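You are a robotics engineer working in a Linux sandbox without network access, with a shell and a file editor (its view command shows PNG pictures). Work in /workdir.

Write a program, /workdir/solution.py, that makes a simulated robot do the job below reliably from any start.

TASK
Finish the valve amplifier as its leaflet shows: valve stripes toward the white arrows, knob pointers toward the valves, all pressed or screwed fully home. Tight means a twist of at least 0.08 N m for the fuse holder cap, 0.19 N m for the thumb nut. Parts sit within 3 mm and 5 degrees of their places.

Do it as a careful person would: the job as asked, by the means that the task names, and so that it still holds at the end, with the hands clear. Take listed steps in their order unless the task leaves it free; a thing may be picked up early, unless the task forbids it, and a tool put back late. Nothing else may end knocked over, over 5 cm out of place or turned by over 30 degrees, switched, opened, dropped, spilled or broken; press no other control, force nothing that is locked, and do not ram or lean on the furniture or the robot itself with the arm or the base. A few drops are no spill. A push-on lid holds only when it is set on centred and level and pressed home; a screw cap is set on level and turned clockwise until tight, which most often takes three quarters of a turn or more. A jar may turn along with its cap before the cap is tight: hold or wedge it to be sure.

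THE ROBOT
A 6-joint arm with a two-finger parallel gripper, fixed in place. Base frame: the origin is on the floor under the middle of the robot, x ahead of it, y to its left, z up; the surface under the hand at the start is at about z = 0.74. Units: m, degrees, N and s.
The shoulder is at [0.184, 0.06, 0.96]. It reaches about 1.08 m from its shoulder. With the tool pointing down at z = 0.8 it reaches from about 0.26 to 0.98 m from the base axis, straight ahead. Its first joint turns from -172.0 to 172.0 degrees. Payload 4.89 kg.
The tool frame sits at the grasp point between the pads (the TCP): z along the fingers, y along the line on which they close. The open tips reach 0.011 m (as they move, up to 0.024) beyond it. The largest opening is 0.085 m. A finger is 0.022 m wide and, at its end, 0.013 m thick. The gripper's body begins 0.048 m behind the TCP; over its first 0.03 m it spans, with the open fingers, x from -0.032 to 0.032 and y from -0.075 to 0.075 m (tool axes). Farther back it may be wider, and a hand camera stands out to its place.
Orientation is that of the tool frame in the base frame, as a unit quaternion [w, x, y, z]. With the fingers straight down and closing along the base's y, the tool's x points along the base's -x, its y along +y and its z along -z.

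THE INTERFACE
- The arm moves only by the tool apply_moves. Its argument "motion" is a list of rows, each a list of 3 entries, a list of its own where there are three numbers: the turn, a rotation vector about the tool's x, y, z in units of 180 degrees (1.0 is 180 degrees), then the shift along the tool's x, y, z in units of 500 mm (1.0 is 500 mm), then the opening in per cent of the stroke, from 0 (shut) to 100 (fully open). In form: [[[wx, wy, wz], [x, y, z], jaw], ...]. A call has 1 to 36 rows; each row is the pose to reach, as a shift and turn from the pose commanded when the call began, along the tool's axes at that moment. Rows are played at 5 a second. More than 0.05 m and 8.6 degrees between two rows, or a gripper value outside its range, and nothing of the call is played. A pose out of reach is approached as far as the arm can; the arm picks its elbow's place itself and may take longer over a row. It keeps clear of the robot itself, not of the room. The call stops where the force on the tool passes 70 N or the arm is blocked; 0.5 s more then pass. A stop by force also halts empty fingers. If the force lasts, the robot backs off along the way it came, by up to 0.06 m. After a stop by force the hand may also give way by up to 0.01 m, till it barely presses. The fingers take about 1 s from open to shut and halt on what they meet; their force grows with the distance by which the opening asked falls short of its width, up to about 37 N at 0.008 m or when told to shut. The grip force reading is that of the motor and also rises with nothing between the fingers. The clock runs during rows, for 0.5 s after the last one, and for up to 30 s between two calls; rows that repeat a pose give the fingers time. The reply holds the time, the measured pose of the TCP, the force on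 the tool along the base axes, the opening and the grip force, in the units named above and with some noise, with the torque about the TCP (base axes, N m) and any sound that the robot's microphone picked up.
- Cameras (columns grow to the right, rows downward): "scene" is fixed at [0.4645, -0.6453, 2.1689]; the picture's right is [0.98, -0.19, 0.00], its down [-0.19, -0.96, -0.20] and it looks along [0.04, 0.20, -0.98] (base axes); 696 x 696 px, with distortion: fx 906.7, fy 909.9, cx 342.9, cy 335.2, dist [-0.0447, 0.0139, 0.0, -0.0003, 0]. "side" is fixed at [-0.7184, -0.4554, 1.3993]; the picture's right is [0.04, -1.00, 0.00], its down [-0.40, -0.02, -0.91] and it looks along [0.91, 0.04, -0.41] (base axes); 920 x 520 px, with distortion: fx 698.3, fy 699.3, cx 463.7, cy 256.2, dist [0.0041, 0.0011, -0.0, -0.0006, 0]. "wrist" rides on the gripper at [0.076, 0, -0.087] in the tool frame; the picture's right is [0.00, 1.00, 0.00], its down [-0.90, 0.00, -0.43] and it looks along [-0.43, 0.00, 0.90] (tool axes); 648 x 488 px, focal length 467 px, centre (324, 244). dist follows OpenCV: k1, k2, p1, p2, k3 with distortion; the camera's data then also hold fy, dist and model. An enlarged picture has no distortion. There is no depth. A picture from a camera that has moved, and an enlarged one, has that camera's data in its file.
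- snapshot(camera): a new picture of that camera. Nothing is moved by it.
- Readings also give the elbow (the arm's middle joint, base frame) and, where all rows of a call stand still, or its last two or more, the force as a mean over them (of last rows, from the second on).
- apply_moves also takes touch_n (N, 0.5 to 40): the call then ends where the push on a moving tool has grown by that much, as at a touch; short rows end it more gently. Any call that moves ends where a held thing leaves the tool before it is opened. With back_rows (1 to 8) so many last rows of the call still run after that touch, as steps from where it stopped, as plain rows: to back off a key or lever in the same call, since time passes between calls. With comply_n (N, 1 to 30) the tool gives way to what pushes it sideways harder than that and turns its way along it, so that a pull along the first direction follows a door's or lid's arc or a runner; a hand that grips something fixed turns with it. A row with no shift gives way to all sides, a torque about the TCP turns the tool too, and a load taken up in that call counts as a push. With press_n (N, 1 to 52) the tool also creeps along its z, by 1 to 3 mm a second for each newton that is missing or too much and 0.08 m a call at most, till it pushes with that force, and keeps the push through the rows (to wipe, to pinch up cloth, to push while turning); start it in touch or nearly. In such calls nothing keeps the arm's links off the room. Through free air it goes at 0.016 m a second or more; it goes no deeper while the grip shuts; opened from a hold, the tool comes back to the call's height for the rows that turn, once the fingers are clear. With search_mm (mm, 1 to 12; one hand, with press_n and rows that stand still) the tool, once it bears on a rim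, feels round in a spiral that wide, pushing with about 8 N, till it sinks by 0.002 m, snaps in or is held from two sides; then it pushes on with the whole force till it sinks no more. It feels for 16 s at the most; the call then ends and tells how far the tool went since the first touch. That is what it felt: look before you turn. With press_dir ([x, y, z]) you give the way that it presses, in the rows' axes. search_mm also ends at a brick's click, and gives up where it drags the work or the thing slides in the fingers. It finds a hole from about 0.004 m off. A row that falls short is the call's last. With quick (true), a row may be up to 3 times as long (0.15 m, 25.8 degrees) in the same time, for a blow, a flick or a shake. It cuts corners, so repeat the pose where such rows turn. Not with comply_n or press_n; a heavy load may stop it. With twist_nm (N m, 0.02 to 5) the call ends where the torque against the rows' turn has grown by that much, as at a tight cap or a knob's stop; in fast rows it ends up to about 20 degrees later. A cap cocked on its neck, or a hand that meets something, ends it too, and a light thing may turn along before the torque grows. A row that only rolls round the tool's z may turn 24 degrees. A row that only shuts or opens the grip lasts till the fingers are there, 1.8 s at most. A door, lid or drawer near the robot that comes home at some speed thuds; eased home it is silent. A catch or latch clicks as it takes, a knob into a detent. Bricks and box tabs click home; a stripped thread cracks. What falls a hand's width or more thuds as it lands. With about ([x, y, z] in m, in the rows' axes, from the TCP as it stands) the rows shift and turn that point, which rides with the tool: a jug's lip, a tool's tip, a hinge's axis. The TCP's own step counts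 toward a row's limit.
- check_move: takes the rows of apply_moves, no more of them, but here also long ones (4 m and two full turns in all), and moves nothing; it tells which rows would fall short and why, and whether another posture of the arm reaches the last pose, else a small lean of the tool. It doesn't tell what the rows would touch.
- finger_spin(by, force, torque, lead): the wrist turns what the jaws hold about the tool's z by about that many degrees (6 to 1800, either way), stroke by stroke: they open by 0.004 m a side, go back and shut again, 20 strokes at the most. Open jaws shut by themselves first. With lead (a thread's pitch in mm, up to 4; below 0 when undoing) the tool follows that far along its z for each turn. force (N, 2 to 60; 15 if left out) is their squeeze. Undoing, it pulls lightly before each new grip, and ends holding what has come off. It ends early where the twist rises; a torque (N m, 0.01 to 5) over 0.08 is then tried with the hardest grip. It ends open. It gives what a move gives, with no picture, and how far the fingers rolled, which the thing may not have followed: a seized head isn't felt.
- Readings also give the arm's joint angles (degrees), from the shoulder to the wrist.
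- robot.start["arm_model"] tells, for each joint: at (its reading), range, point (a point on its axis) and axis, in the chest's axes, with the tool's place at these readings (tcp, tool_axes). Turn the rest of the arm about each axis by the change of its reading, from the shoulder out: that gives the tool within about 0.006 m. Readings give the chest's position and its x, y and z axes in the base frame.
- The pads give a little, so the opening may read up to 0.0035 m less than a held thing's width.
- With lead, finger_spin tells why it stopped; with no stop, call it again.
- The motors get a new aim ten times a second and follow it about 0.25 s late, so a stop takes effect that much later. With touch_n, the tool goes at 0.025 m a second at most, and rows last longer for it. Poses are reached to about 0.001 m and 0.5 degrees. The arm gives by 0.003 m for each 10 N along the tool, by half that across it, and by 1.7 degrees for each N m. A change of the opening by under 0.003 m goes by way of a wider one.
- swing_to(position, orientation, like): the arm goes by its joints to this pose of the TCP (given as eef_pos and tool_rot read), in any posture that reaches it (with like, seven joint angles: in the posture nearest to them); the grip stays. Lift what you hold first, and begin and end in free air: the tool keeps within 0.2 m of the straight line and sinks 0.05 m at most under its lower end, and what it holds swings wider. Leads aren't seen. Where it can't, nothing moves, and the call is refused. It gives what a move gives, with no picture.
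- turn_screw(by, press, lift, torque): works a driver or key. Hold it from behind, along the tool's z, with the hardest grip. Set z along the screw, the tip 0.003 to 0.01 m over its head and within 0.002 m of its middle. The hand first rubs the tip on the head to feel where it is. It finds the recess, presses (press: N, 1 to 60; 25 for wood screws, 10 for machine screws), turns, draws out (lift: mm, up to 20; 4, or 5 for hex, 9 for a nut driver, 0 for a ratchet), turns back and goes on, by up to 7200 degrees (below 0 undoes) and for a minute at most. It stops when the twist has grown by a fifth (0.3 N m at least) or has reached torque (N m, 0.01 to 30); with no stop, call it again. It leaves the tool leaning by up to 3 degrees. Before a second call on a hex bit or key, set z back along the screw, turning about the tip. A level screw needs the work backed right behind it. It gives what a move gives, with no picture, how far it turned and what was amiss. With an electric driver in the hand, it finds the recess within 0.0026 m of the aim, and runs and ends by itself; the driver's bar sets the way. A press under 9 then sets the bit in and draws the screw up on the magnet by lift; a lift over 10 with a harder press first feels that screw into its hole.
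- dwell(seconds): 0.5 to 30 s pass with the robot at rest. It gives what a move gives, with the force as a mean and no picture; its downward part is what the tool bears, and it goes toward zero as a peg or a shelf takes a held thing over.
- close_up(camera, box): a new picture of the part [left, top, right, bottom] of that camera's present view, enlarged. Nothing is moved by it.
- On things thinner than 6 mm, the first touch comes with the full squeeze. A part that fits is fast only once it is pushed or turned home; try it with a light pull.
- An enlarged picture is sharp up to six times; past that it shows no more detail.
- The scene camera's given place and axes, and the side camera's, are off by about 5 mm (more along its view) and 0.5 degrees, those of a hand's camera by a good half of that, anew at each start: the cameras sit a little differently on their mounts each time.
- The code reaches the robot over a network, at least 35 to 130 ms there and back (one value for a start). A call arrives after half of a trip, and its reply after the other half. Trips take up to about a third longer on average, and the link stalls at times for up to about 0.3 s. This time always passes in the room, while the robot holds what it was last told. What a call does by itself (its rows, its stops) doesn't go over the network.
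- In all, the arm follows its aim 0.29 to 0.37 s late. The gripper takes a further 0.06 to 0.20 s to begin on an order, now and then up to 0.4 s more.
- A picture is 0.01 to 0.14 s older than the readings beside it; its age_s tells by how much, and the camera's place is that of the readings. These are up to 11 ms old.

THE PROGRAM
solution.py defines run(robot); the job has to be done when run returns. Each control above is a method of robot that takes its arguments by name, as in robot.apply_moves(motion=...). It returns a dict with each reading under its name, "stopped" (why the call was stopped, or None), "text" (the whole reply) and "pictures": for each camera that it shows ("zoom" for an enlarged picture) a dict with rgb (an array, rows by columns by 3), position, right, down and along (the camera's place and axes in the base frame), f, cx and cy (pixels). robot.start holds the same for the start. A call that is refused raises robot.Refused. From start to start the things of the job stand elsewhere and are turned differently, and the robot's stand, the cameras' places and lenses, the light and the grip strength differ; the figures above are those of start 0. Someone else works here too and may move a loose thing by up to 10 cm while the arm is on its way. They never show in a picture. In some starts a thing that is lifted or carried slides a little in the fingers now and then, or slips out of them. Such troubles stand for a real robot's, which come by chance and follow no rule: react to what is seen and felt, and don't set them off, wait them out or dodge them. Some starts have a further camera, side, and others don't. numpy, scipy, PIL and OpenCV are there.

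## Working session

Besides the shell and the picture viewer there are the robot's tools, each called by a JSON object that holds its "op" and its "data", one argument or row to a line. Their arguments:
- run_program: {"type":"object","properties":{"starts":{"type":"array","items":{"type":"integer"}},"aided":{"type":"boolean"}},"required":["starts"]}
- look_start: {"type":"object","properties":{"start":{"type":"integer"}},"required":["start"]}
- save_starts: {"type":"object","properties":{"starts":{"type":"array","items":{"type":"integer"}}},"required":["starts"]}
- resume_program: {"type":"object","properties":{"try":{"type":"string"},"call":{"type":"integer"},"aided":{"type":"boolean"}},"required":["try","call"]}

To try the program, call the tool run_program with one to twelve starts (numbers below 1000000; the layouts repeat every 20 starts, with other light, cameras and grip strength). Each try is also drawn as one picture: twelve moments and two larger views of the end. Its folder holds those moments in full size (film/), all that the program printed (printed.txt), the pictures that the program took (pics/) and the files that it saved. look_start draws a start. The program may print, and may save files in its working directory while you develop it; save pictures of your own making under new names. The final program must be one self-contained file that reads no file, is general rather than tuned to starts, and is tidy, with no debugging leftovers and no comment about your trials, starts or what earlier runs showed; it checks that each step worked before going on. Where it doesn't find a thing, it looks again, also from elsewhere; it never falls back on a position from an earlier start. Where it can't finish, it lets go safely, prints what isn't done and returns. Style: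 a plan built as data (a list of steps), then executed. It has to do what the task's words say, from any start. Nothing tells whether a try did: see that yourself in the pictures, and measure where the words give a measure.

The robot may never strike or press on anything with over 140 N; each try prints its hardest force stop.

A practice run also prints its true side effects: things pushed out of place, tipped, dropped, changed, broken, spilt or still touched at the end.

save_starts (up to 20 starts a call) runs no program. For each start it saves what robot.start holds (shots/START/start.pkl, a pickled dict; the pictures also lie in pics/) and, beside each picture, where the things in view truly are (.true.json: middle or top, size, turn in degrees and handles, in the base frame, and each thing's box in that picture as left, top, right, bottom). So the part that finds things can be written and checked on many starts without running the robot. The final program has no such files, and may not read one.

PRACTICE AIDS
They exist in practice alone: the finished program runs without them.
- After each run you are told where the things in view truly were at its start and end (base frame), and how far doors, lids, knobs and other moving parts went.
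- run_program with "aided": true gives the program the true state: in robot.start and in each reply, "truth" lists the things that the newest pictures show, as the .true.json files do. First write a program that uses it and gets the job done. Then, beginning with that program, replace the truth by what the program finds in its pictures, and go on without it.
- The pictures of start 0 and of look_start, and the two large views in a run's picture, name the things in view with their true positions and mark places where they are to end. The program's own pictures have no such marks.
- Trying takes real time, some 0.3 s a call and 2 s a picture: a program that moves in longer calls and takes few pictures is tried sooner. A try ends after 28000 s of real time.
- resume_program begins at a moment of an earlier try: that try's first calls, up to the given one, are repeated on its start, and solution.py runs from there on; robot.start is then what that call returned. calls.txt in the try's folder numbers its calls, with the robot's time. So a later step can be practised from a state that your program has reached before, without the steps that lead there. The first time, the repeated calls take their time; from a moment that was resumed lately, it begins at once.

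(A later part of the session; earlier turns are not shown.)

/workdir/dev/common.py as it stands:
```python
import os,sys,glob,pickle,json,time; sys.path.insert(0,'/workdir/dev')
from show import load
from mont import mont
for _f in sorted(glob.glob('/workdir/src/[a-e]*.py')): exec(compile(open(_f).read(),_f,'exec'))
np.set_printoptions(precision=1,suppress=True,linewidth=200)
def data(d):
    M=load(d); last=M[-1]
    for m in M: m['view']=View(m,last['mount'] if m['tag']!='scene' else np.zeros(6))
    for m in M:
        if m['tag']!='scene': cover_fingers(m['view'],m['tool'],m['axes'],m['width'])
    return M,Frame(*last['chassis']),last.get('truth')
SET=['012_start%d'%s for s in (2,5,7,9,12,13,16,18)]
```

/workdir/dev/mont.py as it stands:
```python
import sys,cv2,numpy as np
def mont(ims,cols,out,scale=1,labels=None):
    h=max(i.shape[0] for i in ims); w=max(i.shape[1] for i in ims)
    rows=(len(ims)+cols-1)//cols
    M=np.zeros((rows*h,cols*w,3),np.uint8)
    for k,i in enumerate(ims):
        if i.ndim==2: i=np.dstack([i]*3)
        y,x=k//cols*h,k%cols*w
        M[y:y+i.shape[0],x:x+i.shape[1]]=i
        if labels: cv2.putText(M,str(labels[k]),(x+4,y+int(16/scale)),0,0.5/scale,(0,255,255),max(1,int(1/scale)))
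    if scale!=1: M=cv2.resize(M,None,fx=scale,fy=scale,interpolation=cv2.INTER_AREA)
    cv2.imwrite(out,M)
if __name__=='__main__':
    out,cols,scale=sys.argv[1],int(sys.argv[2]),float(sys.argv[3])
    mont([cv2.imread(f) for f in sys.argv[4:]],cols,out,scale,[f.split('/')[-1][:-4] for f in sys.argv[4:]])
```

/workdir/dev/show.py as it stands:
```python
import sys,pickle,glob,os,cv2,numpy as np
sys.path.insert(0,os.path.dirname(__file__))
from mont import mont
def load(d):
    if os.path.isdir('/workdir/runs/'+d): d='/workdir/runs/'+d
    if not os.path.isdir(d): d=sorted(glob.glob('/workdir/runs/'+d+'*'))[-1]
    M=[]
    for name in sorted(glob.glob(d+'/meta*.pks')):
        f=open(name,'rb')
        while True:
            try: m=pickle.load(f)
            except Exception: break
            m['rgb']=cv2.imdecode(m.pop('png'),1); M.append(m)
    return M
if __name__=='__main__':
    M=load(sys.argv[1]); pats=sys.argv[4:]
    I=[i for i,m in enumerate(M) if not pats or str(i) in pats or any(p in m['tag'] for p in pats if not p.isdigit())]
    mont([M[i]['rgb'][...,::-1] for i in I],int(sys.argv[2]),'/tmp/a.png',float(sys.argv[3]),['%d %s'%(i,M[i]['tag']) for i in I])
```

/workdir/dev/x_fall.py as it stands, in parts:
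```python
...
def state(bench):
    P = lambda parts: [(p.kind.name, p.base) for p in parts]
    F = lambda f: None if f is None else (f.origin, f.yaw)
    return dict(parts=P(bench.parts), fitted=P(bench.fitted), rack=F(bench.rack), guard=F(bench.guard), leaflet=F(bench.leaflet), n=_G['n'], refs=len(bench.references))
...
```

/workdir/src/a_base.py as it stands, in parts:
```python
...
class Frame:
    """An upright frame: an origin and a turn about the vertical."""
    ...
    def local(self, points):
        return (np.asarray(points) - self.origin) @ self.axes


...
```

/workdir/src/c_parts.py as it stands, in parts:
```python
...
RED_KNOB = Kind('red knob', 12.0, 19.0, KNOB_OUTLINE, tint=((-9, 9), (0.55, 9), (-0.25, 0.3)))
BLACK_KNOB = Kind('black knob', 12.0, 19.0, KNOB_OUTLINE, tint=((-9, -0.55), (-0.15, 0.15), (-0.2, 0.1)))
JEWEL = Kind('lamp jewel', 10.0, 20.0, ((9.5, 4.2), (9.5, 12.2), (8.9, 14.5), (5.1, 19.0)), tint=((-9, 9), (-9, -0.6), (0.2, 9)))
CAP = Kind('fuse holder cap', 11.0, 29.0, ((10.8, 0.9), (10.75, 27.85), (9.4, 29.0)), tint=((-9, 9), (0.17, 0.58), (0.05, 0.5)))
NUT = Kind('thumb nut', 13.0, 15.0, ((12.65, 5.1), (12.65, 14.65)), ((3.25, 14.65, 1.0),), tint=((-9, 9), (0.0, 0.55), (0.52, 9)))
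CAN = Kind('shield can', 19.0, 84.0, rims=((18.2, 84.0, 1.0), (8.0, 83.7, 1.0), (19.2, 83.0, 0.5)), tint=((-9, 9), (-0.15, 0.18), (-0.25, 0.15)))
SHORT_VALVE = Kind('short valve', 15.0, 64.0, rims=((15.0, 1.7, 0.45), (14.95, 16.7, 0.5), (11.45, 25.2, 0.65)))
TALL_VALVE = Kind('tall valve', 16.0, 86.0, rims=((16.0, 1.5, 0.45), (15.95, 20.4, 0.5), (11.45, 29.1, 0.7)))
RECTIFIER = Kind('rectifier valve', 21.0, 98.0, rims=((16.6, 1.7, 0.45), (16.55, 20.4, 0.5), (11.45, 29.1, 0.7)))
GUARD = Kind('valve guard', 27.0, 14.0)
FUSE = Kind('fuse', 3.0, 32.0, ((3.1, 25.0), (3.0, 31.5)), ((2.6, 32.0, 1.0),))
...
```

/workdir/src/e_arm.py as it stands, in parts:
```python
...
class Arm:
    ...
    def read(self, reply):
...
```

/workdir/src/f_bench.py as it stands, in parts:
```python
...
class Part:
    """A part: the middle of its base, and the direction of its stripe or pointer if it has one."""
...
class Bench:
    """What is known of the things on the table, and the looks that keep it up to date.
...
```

{"op": "run_program", "data": {
  "starts": [61,62,63,64,65,66,68,69,70,74,75,77],
  "aided": true
}}

```text
start 61: the program ran to its end; ended at 682 s after 352 calls; force stops 0; side effects: none; picture: runs/025_start61/film.png
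truly, at the start (base frame, m): amplifier chassis middle [0.479, -0.37, 0.841], turned -128.0 degrees; fuse middle [0.565, -0.114, 0.76], turned -133.0 degrees; valve guard middle [0.808, -0.141, 0.747], turned -49.0 degrees; short preamp valve middle [0.603, -0.15, 0.785], turned -118.0 degrees; valve shield can middle [0.43, -0.686, 0.782], turned -146.0 degrees; short preamp valve middle [0.685, -0.226, 0.785], turned -153.0 degrees; valve shield can middle [0.364, -0.621, 0.782], turned -132.0 degrees; tall power valve middle [0.644, -0.188, 0.796], turned -158.0 degrees; tall power valve middle [0.767, -0.302, 0.796], turned -123.0 degrees; bulbous rectifier valve middle [0.726, -0.264, 0.802], turned -103.0 degrees; pointer knob middle [0.222, -0.425, 0.749], turned -105.0 degrees; pointer knob middle [0.158, -0.521, 0.749], turned -167.0 degrees; pointer knob middle [0.267, -0.531, 0.749], turned -114.0 degrees; pointer knob middle [0.201, -0.488, 0.749], turned -127.0 degrees; lamp jewel middle [0.304, -0.561, 0.75], turned -153.0 degrees; fuse holder cap middle [0.233, -0.629, 0.755], turned -144.0 degrees
truly, at the end (base frame, m): amplifier chassis middle [0.479, -0.37, 0.841], turned -128.0 degrees; fuse middle [0.565, -0.114, 0.76], turned -133.0 degrees; valve guard middle [0.808, -0.141, 0.747], turned -49.0 degrees; short preamp valve middle [0.539, -0.285, 0.842], turned -130.0 degrees; valve shield can middle [0.453, -0.599, 0.782], turned -121.0 degrees; short preamp valve middle [0.697, -0.1, 0.755], turned 70.0 degrees; valve shield can middle [0.488, -0.409, 0.846], turned -170.0 degrees; tall power valve middle [0.475, -0.366, 0.853], turned -128.0 degrees; tall power valve middle [0.787, -0.223, 0.756], turned 83.0 degrees; bulbous rectifier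 valve middle [0.682, -0.324, 0.76], turned -29.0 degrees; pointer knob middle [0.334, -0.347, 0.752], turned 164.0 degrees; pointer knob middle [0.158, -0.521, 0.749], turned -167.0 degrees; pointer knob middle [0.44, -0.377, 0.814], turned 90.0 degrees; pointer knob middle [0.201, -0.488, 0.749], turned -127.0 degrees; lamp jewel middle [0.305, -0.499, 0.75], turned -62.0 degrees; fuse holder cap middle [0.233, -0.629, 0.755], turned -144.0 degrees
8 things

start 62: the program ran to its end; ended at 382 s after 203 calls; force stops 0; side effects: none; picture: runs/025_start62/film.png
truly, at the start (base frame, m): amplifier chassis middle [0.474, -0.365, 0.841], turned -151.0 degrees; fuse middle [0.659, -0.169, 0.76], turned -134.0 degrees; valve guard middle [0.804, -0.163, 0.747], turned -37.0 degrees; short preamp valve middle [0.696, -0.205, 0.785], turned -119.0 degrees; valve shield can middle [0.398, -0.66, 0.782], turned -134.0 degrees; short preamp valve middle [0.777, -0.283, 0.785], turned -154.0 degrees; valve shield can middle [0.339, -0.711, 0.782], turned -118.0 degrees; tall power valve middle [0.737, -0.244, 0.796], turned -159.0 degrees; tall power valve middle [0.858, -0.36, 0.796], turned -124.0 degrees; bulbous rectifier valve middle [0.817, -0.321, 0.802], turned -104.0 degrees; pointer knob middle [0.219, -0.449, 0.749], turned -126.0 degrees; pointer knob middle [0.176, -0.477, 0.749], turned 171.0 degrees; pointer knob middle [0.266, -0.5, 0.749], turned -149.0 degrees; pointer knob middle [0.169, -0.542, 0.749], turned -108.0 degrees; lamp jewel middle [0.241, -0.536, 0.75], turned -116.0 degrees; fuse holder cap middle [0.28, -0.583, 0.755], turned -122.0 degrees
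truly, at the end (base frame, m): amplifier chassis middle [0.474, -0.365, 0.841], turned -151.0 degrees; fuse middle [0.537, -0.245, 0.805], turned -59.0 degrees; valve guard middle [0.804, -0.163, 0.747], turned -37.0 degrees; short preamp valve middle [0.696, -0.205, 0.785], turned -119.0 degrees; valve shield can middle [0.398, -0.66, 0.782], turned -134.0 degrees; short preamp valve middle [0.777, -0.283, 0.785], turned -154.0 degrees; valve shield can middle [0.339, -0.711, 0.782], turned -118.0 degrees; tall power valve middle [0.737, -0.244, 0.796], turned -159.0 degrees; tall power valve middle [0.858, -0.36, 0.796], turned -124.0 degrees; bulbous rectifier valve middle [0.818, -0.321, 0.802], turned -104.0 degrees; pointer knob middle [0.298, -0.397, 0.811], turned -122.0 degrees; pointer knob middle [0.176, -0.477, 0.749], turned 171.0 degrees; pointer knob middle [0.402, -0.367, 0.811], turned -163.0 degrees; pointer knob middle [0.201, -0.646, 0.749], turned -121.0 degrees; lamp jewel middle [0.241, -0.536, 0.75], turned -116.0 degrees; fuse holder cap middle [0.28, -0.583, 0.755], turned -122.0 degrees
5 things

start 63: the program ran to its end; ended at 699 s after 387 calls; force stops 0; side effects: amp knob2 on the floor; picture: runs/025_start63/film.png
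truly, at the start (base frame, m): amplifier chassis middle [0.539, -0.305, 0.841], turned -97.0 degrees; fuse middle [0.48, -0.045, 0.76], turned -93.0 degrees; valve guard middle [0.549, 0.069, 0.747], turned -4.0 degrees; short preamp valve middle [0.532, -0.048, 0.785], turned -78.0 degrees; valve shield can middle [0.581, -0.643, 0.782], turned -94.0 degrees; short preamp valve middle [0.644, -0.053, 0.785], turned -113.0 degrees; valve shield can middle [0.695, -0.551, 0.782], turned -117.0 degrees; tall power valve middle [0.588, -0.05, 0.796], turned -118.0 degrees; tall power valve middle [0.756, -0.059, 0.796], turned -83.0 degrees; bulbous rectifier valve middle [0.7, -0.056, 0.802], turned -63.0 degrees; pointer knob middle [0.522, -0.631, 0.749], turned -57.0 degrees; pointer knob middle [0.394, -0.524, 0.749], turned -93.0 degrees; pointer knob middle [0.44, -0.591, 0.749], turned -103.0 degrees; pointer knob middle [0.414, -0.659, 0.749], turned -52.0 degrees; lamp jewel middle [0.507, -0.566, 0.75], turned -63.0 degrees; fuse holder cap middle [0.521, -0.688, 0.755], turned -109.0 degrees
truly, at the end (base frame, m): amplifier chassis middle [0.539, -0.305, 0.841], turned -97.0 degrees; fuse middle [0.501, -0.407, 0.805], turned 160.0 degrees; valve guard middle [0.599, 0.038, 0.759], turned -28.0 degrees; short preamp valve middle [0.423, -0.095, 0.755], turned -83.0 degrees; valve shield can middle [0.581, -0.643, 0.782], turned -94.0 degrees; short preamp valve middle [0.691, -0.143, 0.755], turned -105.0 degrees; valve shield can middle [0.668, -0.237, 0.759], turned -11.0 degrees; tall power valve middle [0.553, -0.107, 0.756], turned -98.0 degrees; tall power valve middle [0.756, -0.058, 0.796], turned -85.0 degrees; bulbous rectifier valve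 middle [0.66, -0.104, 0.758], turned -93.0 degrees; pointer knob middle [0.505, -0.321, 0.811], turned 19.0 degrees; pointer knob middle [0.411, -0.541, 0.749], turned -81.0 degrees; pointer knob middle [0.028, -0.989, 0.009], turned 25.0 degrees; pointer knob middle [0.449, -0.391, 0.814], turned 27.0 degrees; lamp jewel middle [0.507, -0.566, 0.75], turned -63.0 degrees; fuse holder cap middle [0.521, -0.688, 0.755], turned -109.0 degrees
10 things

start 64: the program ran to its end; ended at 774 s after 396 calls; force stops 0; side effects: amp fuse on the floor; picture: runs/025_start64/film.png
truly, at the start (base frame, m): amplifier chassis middle [0.541, -0.396, 0.841], turned -135.0 degrees; fuse middle [0.596, -0.122, 0.76], turned -134.0 degrees; valve guard middle [0.779, -0.187, 0.747], turned -46.0 degrees; short preamp valve middle [0.634, -0.158, 0.785], turned -119.0 degrees; valve shield can middle [0.409, -0.658, 0.782], turned -145.0 degrees; short preamp valve middle [0.714, -0.236, 0.785], turned -154.0 degrees; valve shield can middle [0.396, -0.738, 0.782], turned -101.0 degrees; tall power valve middle [0.674, -0.197, 0.796], turned -159.0 degrees; tall power valve middle [0.794, -0.314, 0.796], turned -124.0 degrees; bulbous rectifier valve middle [0.754, -0.275, 0.802], turned -104.0 degrees; pointer knob middle [0.333, -0.405, 0.749], turned -88.0 degrees; pointer knob middle [0.349, -0.508, 0.749], turned -145.0 degrees; pointer knob middle [0.244, -0.42, 0.749], turned -155.0 degrees; pointer knob middle [0.216, -0.491, 0.749], turned -124.0 degrees; lamp jewel middle [0.287, -0.581, 0.75], turned -160.0 degrees; fuse holder cap middle [0.24, -0.645, 0.755], turned -155.0 degrees
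truly, at the end (base frame, m): amplifier chassis middle [0.541, -0.396, 0.841], turned -135.0 degrees; fuse middle [0.481, 0.416, 0.003], turned -23.0 degrees; valve guard middle [0.762, -0.199, 0.762], turned -66.0 degrees; short preamp valve middle [0.611, -0.319, 0.842], turned -135.0 degrees; valve shield can middle [0.379, -0.644, 0.759], turned 122.0 degrees; short preamp valve middle [0.952, -0.119, 0.735], turned -137.0 degrees; valve shield can middle [0.473, -0.673, 0.759], turned -124.0 degrees; tall power valve middle [0.537, -0.393, 0.853], turned -135.0 degrees; tall power valve middle [0.567, -0.411, 0.818], turned -47.0 degrees; bulbous rectifier valve middle [0.53, -0.297, 0.82], turned 3.0 degrees; pointer knob middle [0.335, -0.407, 0.749], turned -88.0 degrees; pointer knob middle [0.344, -0.512, 0.749], turned -140.0 degrees; pointer knob middle [0.124, -0.108, 0.055], turned -105.0 degrees; pointer knob middle [0.316, -0.439, 0.749], turned -111.0 degrees; lamp jewel middle [0.37, -0.496, 0.75], turned 31.0 degrees; fuse holder cap middle [0.326, -0.463, 0.751], turned -40.0 degrees
11 things

start 65: the program ran to its end; ended at 563 s after 293 calls; force stops 0; side effects: amp knob1 on the floor; picture: runs/025_start65/film.png
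truly, at the start (base frame, m): amplifier chassis middle [0.487, -0.402, 0.841], turned -127.0 degrees; fuse middle [0.59, -0.12, 0.76], turned -132.0 degrees; valve guard middle [0.792, -0.144, 0.747], turned -49.0 degrees; short preamp valve middle [0.628, -0.154, 0.785], turned -117.0 degrees; valve shield can middle [0.505, -0.616, 0.782], turned -122.0 degrees; short preamp valve middle [0.712, -0.229, 0.785], turned -152.0 degrees; valve shield can middle [0.403, -0.738, 0.782], turned -143.0 degrees; tall power valve middle [0.67, -0.191, 0.796], turned -157.0 degrees; tall power valve middle [0.796, -0.303, 0.796], turned -122.0 degrees; bulbous rectifier valve middle [0.754, -0.266, 0.802], turned -102.0 degrees; pointer knob middle [0.211, -0.471, 0.749], turned -100.0 degrees; pointer knob middle [0.151, -0.526, 0.749], turned -177.0 degrees; pointer knob middle [0.266, -0.498, 0.749], turned -127.0 degrees; pointer knob middle [0.181, -0.58, 0.749], turned -89.0 degrees; lamp jewel middle [0.394, -0.625, 0.75], turned -144.0 degrees; fuse holder cap middle [0.265, -0.602, 0.755], turned -146.0 degrees
truly, at the end (base frame, m): amplifier chassis middle [0.487, -0.402, 0.841], turned -127.0 degrees; fuse middle [0.399, -0.407, 0.818], turned -154.0 degrees; valve guard middle [0.795, -0.145, 0.747], turned -49.0 degrees; short preamp valve middle [0.53, -0.179, 0.755], turned 26.0 degrees; valve shield can middle [0.527, -0.398, 0.846], turned -120.0 degrees; short preamp valve middle [0.712, -0.229, 0.785], turned -152.0 degrees; valve shield can middle [0.309, -0.707, 0.759], turned 162.0 degrees; tall power valve middle [0.714, -0.128, 0.756], turned 33.0 degrees; tall power valve middle [0.796, -0.303, 0.796], turned -122.0 degrees; bulbous rectifier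 valve middle [0.69, -0.303, 0.759], turned 12.0 degrees; pointer knob middle [0.211, -0.471, 0.749], turned -100.0 degrees; pointer knob middle [-0.078, -1.634, 0.012], turned 77.0 degrees; pointer knob middle [0.266, -0.498, 0.749], turned -127.0 degrees; pointer knob middle [0.177, -0.584, 0.749], turned -99.0 degrees; lamp jewel middle [0.394, -0.625, 0.75], turned -144.0 degrees; fuse holder cap middle [0.265, -0.602, 0.755], turned -146.0 degrees
8 things

start 66: the program ran to its end; ended at 573 s after 289 calls; force stops 0; side effects: amp knob1 on the floor; picture: runs/025_start66/film.png
truly, at the start (base frame, m): amplifier chassis middle [0.456, -0.344, 0.841], turned -133.0 degrees; fuse middle [0.627, -0.123, 0.76], turned -137.0 degrees; valve guard middle [0.762, -0.118, 0.747], turned -43.0 degrees; short preamp valve middle [0.663, -0.161, 0.785], turned -122.0 degrees; valve shield can middle [0.318, -0.653, 0.782], turned -146.0 degrees; short preamp valve middle [0.739, -0.243, 0.785], turned -157.0 degrees; valve shield can middle [0.329, -0.744, 0.782], turned -160.0 degrees; tall power valve middle [0.701, -0.202, 0.796], turned -162.0 degrees; tall power valve middle [0.816, -0.324, 0.796], turned -127.0 degrees; bulbous rectifier valve middle [0.778, -0.284, 0.802], turned -107.0 degrees; pointer knob middle [0.218, -0.426, 0.749], turned -93.0 degrees; pointer knob middle [0.266, -0.469, 0.749], turned 160.0 degrees; pointer knob middle [0.305, -0.511, 0.749], turned -115.0 degrees; pointer knob middle [0.2, -0.542, 0.749], turned -113.0 degrees; lamp jewel middle [0.293, -0.561, 0.75], turned -137.0 degrees; fuse holder cap middle [0.374, -0.562, 0.755], turned -129.0 degrees
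truly, at the end (base frame, m): amplifier chassis middle [0.456, -0.344, 0.841], turned -133.0 degrees; fuse middle [0.627, -0.123, 0.76], turned -137.0 degrees; valve guard middle [0.762, -0.118, 0.747], turned -43.0 degrees; short preamp valve middle [0.662, -0.161, 0.785], turned -123.0 degrees; valve shield can middle [0.291, -0.592, 0.76], turned -120.0 degrees; short preamp valve middle [0.739, -0.243, 0.785], turned -157.0 degrees; valve shield can middle [0.3, -0.69, 0.759], turned 96.0 degrees; tall power valve middle [0.453, -0.341, 0.853], turned -134.0 degrees; tall power valve middle [0.816, -0.324, 0.796], turned -127.0 degrees; bulbous rectifier valve middle [0.644, -0.363, 0.758], turned -53.0 degrees; pointer knob middle [0.293, -0.353, 0.752], turned 178.0 degrees; pointer knob middle [-1.424, -0.03, 0.012], turned -41.0 degrees; pointer knob middle [0.323, -0.534, 0.749], turned -53.0 degrees; pointer knob middle [0.343, -0.399, 0.814], turned 119.0 degrees; lamp jewel middle [0.293, -0.56, 0.75], turned -137.0 degrees; fuse holder cap middle [0.386, -0.588, 0.751], turned -156.0 degrees
7 things

start 68: the program ran to its end; ended at 659 s after 350 calls; force stops 0; side effects: none; picture: runs/025_start68/film.png
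truly, at the start (base frame, m): amplifier chassis middle [0.463, -0.331, 0.841], turned -141.0 degrees; fuse middle [0.618, -0.128, 0.76], turned -136.0 degrees; valve guard middle [0.767, -0.101, 0.747], turned -51.0 degrees; short preamp valve middle [0.654, -0.166, 0.785], turned -121.0 degrees; valve shield can middle [0.392, -0.643, 0.782], turned -127.0 degrees; short preamp valve middle [0.731, -0.247, 0.785], turned -156.0 degrees; valve shield can middle [0.333, -0.692, 0.782], turned -162.0 degrees; tall power valve middle [0.693, -0.206, 0.796], turned -161.0 degrees; tall power valve middle [0.808, -0.328, 0.796], turned -126.0 degrees; bulbous rectifier valve middle [0.77, -0.288, 0.802], turned -106.0 degrees; pointer knob middle [0.253, -0.465, 0.749], turned -107.0 degrees; pointer knob middle [0.202, -0.612, 0.749], turned -174.0 degrees; pointer knob middle [0.35, -0.59, 0.749], turned -125.0 degrees; pointer knob middle [0.175, -0.538, 0.749], turned -75.0 degrees; lamp jewel middle [0.299, -0.479, 0.75], turned -140.0 degrees; fuse holder cap middle [0.28, -0.666, 0.755], turned -115.0 degrees
truly, at the end (base frame, m): amplifier chassis middle [0.463, -0.331, 0.841], turned -141.0 degrees; fuse middle [0.423, -0.288, 0.805], turned -66.0 degrees; valve guard middle [0.738, -0.116, 0.747], turned -44.0 degrees; short preamp valve middle [0.693, -0.14, 0.755], turned 41.0 degrees; valve shield can middle [0.417, -0.56, 0.782], turned -115.0 degrees; short preamp valve middle [0.658, -0.258, 0.755], turned -150.0 degrees; valve shield can middle [0.397, -0.653, 0.759], turned 72.0 degrees; tall power valve middle [0.693, -0.207, 0.796], turned -163.0 degrees; tall power valve middle [0.808, -0.328, 0.796], turned -126.0 degrees; bulbous rectifier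 valve middle [0.77, -0.288, 0.802], turned -106.0 degrees; pointer knob middle [0.253, -0.465, 0.749], turned -107.0 degrees; pointer knob middle [0.202, -0.612, 0.749], turned -174.0 degrees; pointer knob middle [0.35, -0.59, 0.749], turned -125.0 degrees; pointer knob middle [0.005, -0.599, 0.749], turned -78.0 degrees; lamp jewel middle [0.343, -0.376, 0.812], turned 166.0 degrees; fuse holder cap middle [0.283, -0.666, 0.751], turned -93.0 degrees
8 things

start 69: the program ran to its end; ended at 641 s after 336 calls; force stops 0; side effects: none; picture: runs/025_start69/film.png
truly, at the start (base frame, m): amplifier chassis middle [0.483, -0.394, 0.841], turned -134.0 degrees; fuse middle [0.54, -0.119, 0.76], turned -130.0 degrees; valve guard middle [0.839, -0.219, 0.747], turned -56.0 degrees; short preamp valve middle [0.58, -0.153, 0.785], turned -115.0 degrees; valve shield can middle [0.396, -0.644, 0.782], turned -130.0 degrees; short preamp valve middle [0.666, -0.224, 0.785], turned -150.0 degrees; valve shield can middle [0.369, -0.756, 0.782], turned -148.0 degrees; tall power valve middle [0.623, -0.189, 0.796], turned -155.0 degrees; tall power valve middle [0.752, -0.296, 0.796], turned -120.0 degrees; bulbous rectifier valve middle [0.709, -0.26, 0.802], turned -100.0 degrees; pointer knob middle [0.225, -0.489, 0.749], turned -114.0 degrees; pointer knob middle [0.247, -0.439, 0.749], turned 167.0 degrees; pointer knob middle [0.285, -0.407, 0.749], turned -105.0 degrees; pointer knob middle [0.264, -0.635, 0.749], turned -86.0 degrees; lamp jewel middle [0.317, -0.525, 0.75], turned -129.0 degrees; fuse holder cap middle [0.31, -0.608, 0.755], turned -108.0 degrees
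truly, at the end (base frame, m): amplifier chassis middle [0.483, -0.394, 0.841], turned -134.0 degrees; fuse middle [0.433, -0.277, 0.743], turned -56.0 degrees; valve guard middle [0.586, -0.337, 0.858], turned -128.0 degrees; short preamp valve middle [0.551, -0.316, 0.842], turned -134.0 degrees; valve shield can middle [0.396, -0.644, 0.782], turned -130.0 degrees; short preamp valve middle [0.667, -0.225, 0.785], turned -150.0 degrees; valve shield can middle [0.371, -0.758, 0.782], turned -162.0 degrees; tall power valve middle [0.479, -0.391, 0.853], turned -134.0 degrees; tall power valve middle [0.535, -0.344, 0.831], turned 55.0 degrees; bulbous rectifier valve middle [0.32, -0.585, 0.759], turned 46.0 degrees; pointer knob middle [0.269, -0.404, 0.752], turned 64.0 degrees; pointer knob middle [0.176, -0.447, 0.752], turned -43.0 degrees; pointer knob middle [0.384, -0.392, 0.811], turned 67.0 degrees; pointer knob middle [0.477, -0.325, 0.811], turned -139.0 degrees; lamp jewel middle [0.317, -0.525, 0.75], turned -129.0 degrees; fuse holder cap middle [0.205, -0.758, 0.751], turned -153.0 degrees
5 things

start 70: the program ran to its end; ended at 623 s after 309 calls; force stops 0; side effects: none; picture: runs/025_start70/film.png
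truly, at the start (base frame, m): amplifier chassis middle [0.476, -0.328, 0.841], turned -138.0 degrees; fuse middle [0.569, -0.076, 0.76], turned -134.0 degrees; valve guard middle [0.762, -0.096, 0.747], turned -40.0 degrees; short preamp valve middle [0.606, -0.113, 0.785], turned -119.0 degrees; valve shield can middle [0.415, -0.631, 0.782], turned -151.0 degrees; short preamp valve middle [0.687, -0.191, 0.785], turned -154.0 degrees; valve shield can middle [0.281, -0.694, 0.782], turned -157.0 degrees; tall power valve middle [0.646, -0.152, 0.796], turned -159.0 degrees; tall power valve middle [0.767, -0.269, 0.796], turned -124.0 degrees; bulbous rectifier valve middle [0.727, -0.23, 0.802], turned -104.0 degrees; pointer knob middle [0.282, -0.442, 0.749], turned -133.0 degrees; pointer knob middle [0.217, -0.492, 0.749], turned 164.0 degrees; pointer knob middle [0.399, -0.554, 0.749], turned -140.0 degrees; pointer knob middle [0.303, -0.503, 0.749], turned -73.0 degrees; lamp jewel middle [0.465, -0.562, 0.75], turned -134.0 degrees; fuse holder cap middle [0.368, -0.602, 0.755], turned -169.0 degrees
truly, at the end (base frame, m): amplifier chassis middle [0.476, -0.328, 0.841], turned -138.0 degrees; fuse middle [0.569, -0.076, 0.76], turned -134.0 degrees; valve guard middle [0.762, -0.096, 0.747], turned -40.0 degrees; short preamp valve middle [0.55, -0.254, 0.842], turned -138.0 degrees; valve shield can middle [0.415, -0.631, 0.782], turned -151.0 degrees; short preamp valve middle [0.652, -0.221, 0.782], turned -136.0 degrees; valve shield can middle [0.291, -0.685, 0.759], turned 133.0 degrees; tall power valve middle [0.473, -0.324, 0.853], turned -138.0 degrees; tall power valve middle [0.741, -0.31, 0.769], turned 100.0 degrees; bulbous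 rectifier valve middle [0.905, -0.02, 0.738], turned 101.0 degrees; pointer knob middle [0.282, -0.442, 0.749], turned -133.0 degrees; pointer knob middle [0.399, -0.319, 0.811], turned -171.0 degrees; pointer knob middle [0.409, -0.494, 0.811], turned -152.0 degrees; pointer knob middle [0.389, -0.352, 0.811], turned -178.0 degrees; lamp jewel middle [0.4, -0.421, 0.812], turned -20.0 degrees; fuse holder cap middle [0.368, -0.602, 0.755], turned -169.0 degrees
7 things

start 74: the program ran to its end; ended at 794 s after 428 calls; force stops 0; side effects: none; picture: runs/025_start74/film.png
truly, at the start (base frame, m): amplifier chassis middle [0.512, -0.365, 0.841], turned -134.0 degrees; fuse middle [0.562, -0.088, 0.76], turned -133.0 degrees; valve guard middle [0.802, -0.166, 0.747], turned -54.0 degrees; short preamp valve middle [0.6, -0.123, 0.785], turned -118.0 degrees; valve shield can middle [0.504, -0.59, 0.782], turned -122.0 degrees; short preamp valve middle [0.682, -0.199, 0.785], turned -153.0 degrees; valve shield can middle [0.484, -0.69, 0.782], turned -118.0 degrees; tall power valve middle [0.641, -0.161, 0.796], turned -158.0 degrees; tall power valve middle [0.764, -0.276, 0.796], turned -123.0 degrees; bulbous rectifier valve middle [0.723, -0.237, 0.802], turned -103.0 degrees; pointer knob middle [0.27, -0.459, 0.749], turned -120.0 degrees; pointer knob middle [0.199, -0.474, 0.749], turned -176.0 degrees; pointer knob middle [0.234, -0.505, 0.749], turned -135.0 degrees; pointer knob middle [0.297, -0.645, 0.749], turned -72.0 degrees; lamp jewel middle [0.434, -0.627, 0.75], turned -164.0 degrees; fuse holder cap middle [0.33, -0.703, 0.755], turned -114.0 degrees
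truly, at the end (base frame, m): amplifier chassis middle [0.512, -0.365, 0.841], turned -134.0 degrees; fuse middle [0.56, -0.087, 0.76], turned -133.0 degrees; valve guard middle [0.805, -0.149, 0.747], turned -63.0 degrees; short preamp valve middle [0.6, -0.122, 0.785], turned -120.0 degrees; valve shield can middle [0.376, -0.641, 0.782], turned -64.0 degrees; short preamp valve middle [0.681, -0.198, 0.785], turned -152.0 degrees; valve shield can middle [0.481, -0.74, 0.759], turned 168.0 degrees; tall power valve middle [0.526, -0.391, 0.819], turned 132.0 degrees; tall power valve middle [0.741, -0.323, 0.769], turned 122.0 degrees; bulbous rectifier valve middle [0.743, -0.245, 0.778], turned -93.0 degrees; pointer knob middle [0.286, -0.436, 0.749], turned -110.0 degrees; pointer knob middle [0.393, -0.358, 0.811], turned -132.0 degrees; pointer knob middle [0.234, -0.505, 0.749], turned -135.0 degrees; pointer knob middle [0.39, -0.495, 0.811], turned -109.0 degrees; lamp jewel middle [0.422, -0.473, 0.812], turned -163.0 degrees; fuse holder cap middle [0.369, -0.563, 0.751], turned -106.0 degrees
12 things

start 75: the program ran to its end; ended at 589 s after 300 calls; force stops 0; side effects: none; picture: runs/025_start75/film.png
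truly, at the start (base frame, m): amplifier chassis middle [0.488, -0.4, 0.841], turned -131.0 degrees; fuse middle [0.635, -0.156, 0.76], turned -136.0 degrees; valve guard middle [0.746, -0.148, 0.747], turned -43.0 degrees; short preamp valve middle [0.671, -0.193, 0.785], turned -121.0 degrees; valve shield can middle [0.415, -0.666, 0.782], turned -140.0 degrees; short preamp valve middle [0.749, -0.274, 0.785], turned -156.0 degrees; valve shield can middle [0.363, -0.716, 0.782], turned -105.0 degrees; tall power valve middle [0.71, -0.233, 0.796], turned -161.0 degrees; tall power valve middle [0.827, -0.354, 0.796], turned -126.0 degrees; bulbous rectifier valve middle [0.788, -0.314, 0.802], turned -106.0 degrees; pointer knob middle [0.253, -0.484, 0.749], turned -138.0 degrees; pointer knob middle [0.149, -0.554, 0.749], turned -156.0 degrees; pointer knob middle [0.281, -0.412, 0.749], turned -127.0 degrees; pointer knob middle [0.206, -0.576, 0.749], turned -128.0 degrees; lamp jewel middle [0.267, -0.551, 0.75], turned -164.0 degrees; fuse holder cap middle [0.256, -0.635, 0.755], turned -131.0 degrees
truly, at the end (base frame, m): amplifier chassis middle [0.488, -0.4, 0.841], turned -131.0 degrees; fuse middle [0.635, -0.156, 0.76], turned -136.0 degrees; valve guard middle [0.744, -0.148, 0.747], turned -44.0 degrees; short preamp valve middle [0.67, -0.193, 0.785], turned -121.0 degrees; valve shield can middle [0.479, -0.505, 0.899], turned -121.0 degrees; short preamp valve middle [0.75, -0.275, 0.785], turned -158.0 degrees; valve shield can middle [0.378, -0.626, 0.759], turned -60.0 degrees; tall power valve middle [0.484, -0.397, 0.853], turned -133.0 degrees; tall power valve middle [0.827, -0.354, 0.796], turned -126.0 degrees; bulbous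 rectifier valve middle [0.788, -0.314, 0.802], turned -106.0 degrees; pointer knob middle [0.253, -0.484, 0.749], turned -138.0 degrees; pointer knob middle [0.119, -0.557, 0.749], turned -161.0 degrees; pointer knob middle [0.281, -0.412, 0.749], turned -127.0 degrees; pointer knob middle [0.422, -0.434, 0.811], turned -138.0 degrees; lamp jewel middle [0.266, -0.555, 0.75], turned -157.0 degrees; fuse holder cap middle [0.28, -0.605, 0.751], turned 154.0 degrees
7 things

start 77: the program ran to its end; ended at 612 s after 312 calls; force stops 0; side effects: none; picture: runs/025_start77/film.png
truly, at the start (base frame, m): amplifier chassis middle [0.436, -0.354, 0.841], turned -134.0 degrees; fuse middle [0.556, -0.118, 0.76], turned -138.0 degrees; valve guard middle [0.812, -0.141, 0.747], turned -46.0 degrees; short preamp valve middle [0.59, -0.157, 0.785], turned -123.0 degrees; valve shield can middle [0.389, -0.639, 0.782], turned -121.0 degrees; short preamp valve middle [0.664, -0.241, 0.785], turned -158.0 degrees; valve shield can middle [0.239, -0.683, 0.782], turned -145.0 degrees; tall power valve middle [0.627, -0.199, 0.796], turned -163.0 degrees; tall power valve middle [0.739, -0.325, 0.796], turned -128.0 degrees; bulbous rectifier valve middle [0.702, -0.283, 0.802], turned -108.0 degrees; pointer knob middle [0.201, -0.469, 0.749], turned -135.0 degrees; pointer knob middle [0.198, -0.604, 0.749], turned -131.0 degrees; pointer knob middle [0.249, -0.499, 0.749], turned -139.0 degrees; pointer knob middle [0.207, -0.535, 0.749], turned -98.0 degrees; lamp jewel middle [0.336, -0.579, 0.75], turned -103.0 degrees; fuse holder cap middle [0.284, -0.602, 0.755], turned -125.0 degrees
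truly, at the end (base frame, m): amplifier chassis middle [0.436, -0.354, 0.841], turned -134.0 degrees; fuse middle [0.497, -0.187, 0.818], turned 147.0 degrees; valve guard middle [0.664, -0.256, 0.767], turned -99.0 degrees; short preamp valve middle [0.504, -0.275, 0.842], turned -134.0 degrees; valve shield can middle [0.389, -0.639, 0.782], turned -121.0 degrees; short preamp valve middle [0.901, -0.267, 0.755], turned -89.0 degrees; valve shield can middle [0.214, -0.634, 0.759], turned -30.0 degrees; tall power valve middle [0.627, -0.198, 0.796], turned -165.0 degrees; tall power valve middle [0.56, -0.392, 0.756], turned -43.0 degrees; bulbous rectifier valve middle [0.704, -0.283, 0.802], turned -110.0 degrees; pointer knob middle [0.201, -0.469, 0.749], turned -135.0 degrees; pointer knob middle [0.196, -0.603, 0.749], turned -131.0 degrees; pointer knob middle [0.249, -0.499, 0.749], turned -139.0 degrees; pointer knob middle [0.202, -0.541, 0.749], turned -110.0 degrees; lamp jewel middle [0.334, -0.565, 0.75], turned -116.0 degrees; fuse holder cap middle [0.283, -0.701, 0.755], turned -126.0 degrees
10 things
```

```bash
cd /workdir; cat > dev/fallen.py <<'E'
from common import *
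for _f in sorted(glob.glob('/workdir/src/[f-g]*.py')): exec(compile(open(_f).read(),_f,'exec'))
def NOTE(*a,**k): pass
RUNS=sorted(os.path.basename(d) for d in glob.glob('/workdir/runs/025_*'))
KINDS={k.name:k for k in (RED_KNOB,BLACK_KNOB,JEWEL,CAP,NUT,CAN,SHORT_VALVE,TALL_VALVE,RECTIFIER,GUARD,FUSE)}
def scene(run):
    M,ch,_=data(run); S=pickle.load(open('/workdir/runs/%s/state.pkl'%run,'rb'))
    return M,ch,S
def bench_of(ch,st):
    b=Bench(None); b.chassis=ch
    for k in ('rack','guard','leaflet'): setattr(b,k,None if st[k] is None else Frame(*st[k]))
    b.parts=[Part(KINDS[n],p) for n,p in st['parts']]; b.fitted=[Part(KINDS[n],p) for n,p in st['fitted']]
    return b
E
cd dev; python3 - <<'E'
from fallen import *
import collections
by=collections.defaultdict(list)
for run in RUNS:
    M,ch,S=scene(run)
    for t,n in S['things']:
        by[t['name']].append((run,n,t['tilt'],ch.local(1000*np.array(t['centre'])).round(),[M[n+k]['rgb'] for k in range(4)]))
for k,v in by.items(): print(k,len(v),[(a[2],int(a[3][2])) for a in v])
pickle.dump(dict(by),open('/tmp/by.pkl','wb'))
ims=[];names=[]
for k in ('pointer knob','lamp jewel','fuse holder cap','thumb nut','fuse'):
    L=[a for a in by[k] if a[2]>20][:6]
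    for a in L:
        for j in (0,2):
            im=a[4][j]; h,w=im.shape[:2]
            ims.append(cv2.resize(im[h//2-150:h//2+150,w//2-150:w//2+150],(200,200),interpolation=cv2.INTER_AREA)[...,::-1]); names.append('%s %d t%d'%(a[0][-2:],a[1],a[2]))
mont(ims,8,'/tmp/a.png',1.0,names)
E
```

```text
valve shield can 17 [(0, 42), (41, 106), (90, 19), (90, 19), (90, 19), (40, 106), (90, 19), (90, 20), (90, 19), (0, 42), (90, 19), (90, 19), (180, 42), (90, 19), (0, 159), (90, 19), (90, 19)]
short preamp valve 9 [(92, 15), (91, 15), (91, 15), (93, -5), (91, 15), (93, 15), (91, 15), (18, 42), (93, 15)]
tall power valve 9 [(90, 16), (90, 16), (91, 78), (90, 16), (67, 91), (111, 29), (89, 79), (111, 29), (91, 16)]
bulbous rectifier valve 8 [(95, 20), (88, 18), (88, 80), (87, 19), (88, 18), (85, 19), (88, 38), (0, 62)]
pointer knob 27 [(90, 12), (90, 74), (0, 71), (0, 71), (0, 9), (180, 71), (0, 9), (90, 74), (0, 9), (0, 9), (0, 9), (0, 9), (90, 12), (0, 9), (90, 74), (90, 12), (0, 71), (0, 71), (180, 71), (0, 9), (0, 71), (0, 9), (0, 71), (0, 9), (180, 71), (0, 9), (0, 9)]
lamp jewel 7 [(127, 10), (153, 10), (0, 72), (153, 72), (0, 72), (0, 10), (0, 10)]
fuse 6 [(90, 65), (90, 65), (0, 78), (90, 65), (90, 3), (0, 78)]
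thumb nut 1 [(0, 69)]
valve guard 8 [(172, 19), (170, 22), (0, 7), (0, 7), (146, 118), (180, 7), (0, 7), (180, 27)]
fuse holder cap 6 [(90, 11), (90, 11), (90, 11), (90, 11), (90, 11), (0, 15)]
```

View /tmp/a.png

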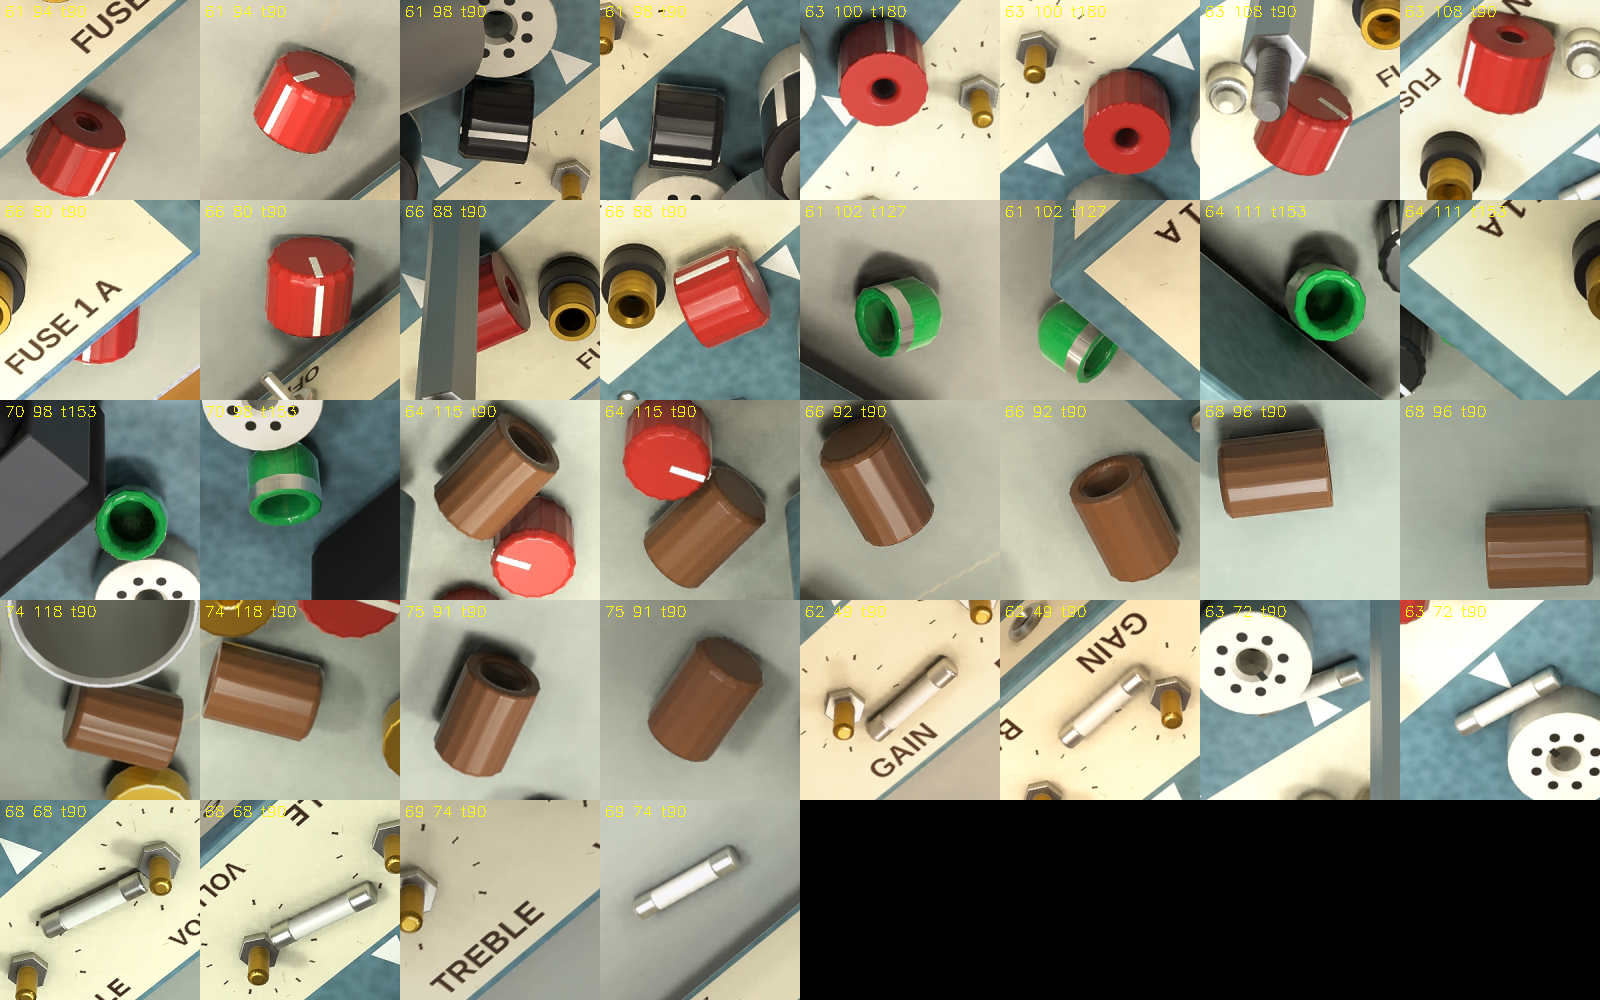

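```bash
cd /workdir/dev; python3 - <<'E'
from fallen import *
by=pickle.load(open('/tmp/by.pkl','rb'))
ims=[];names=[]
for k in ('short preamp valve','tall power valve','bulbous rectifier valve','valve shield can'):
    L=[a for a in by[k] if a[2]>10][:5]
    for a in L:
        for j in (0,1):
            im=a[4][j]; h,w=im.shape[:2]
            ims.append(cv2.resize(im[h//2-200:h//2+200,w//2-200:w//2+200],(200,200),interpolation=cv2.INTER_AREA)[...,::-1]); names.append('%s %d t%d'%(a[0][-2:],a[1],a[2]))
for a in by['valve guard']:
    ims.append(cv2.resize(a[4][1],(200,200),interpolation=cv2.INTER_AREA)[...,::-1]); names.append('%s %d t%d'%(a[0][-2:],a[1],a[2]))
mont(ims,8,'/tmp/a.png',1.0,names)
print(a[4][0].shape, by['fuse'][0][4][0].shape)
E
```

```text
(488, 648, 3) (488, 648, 3)
```

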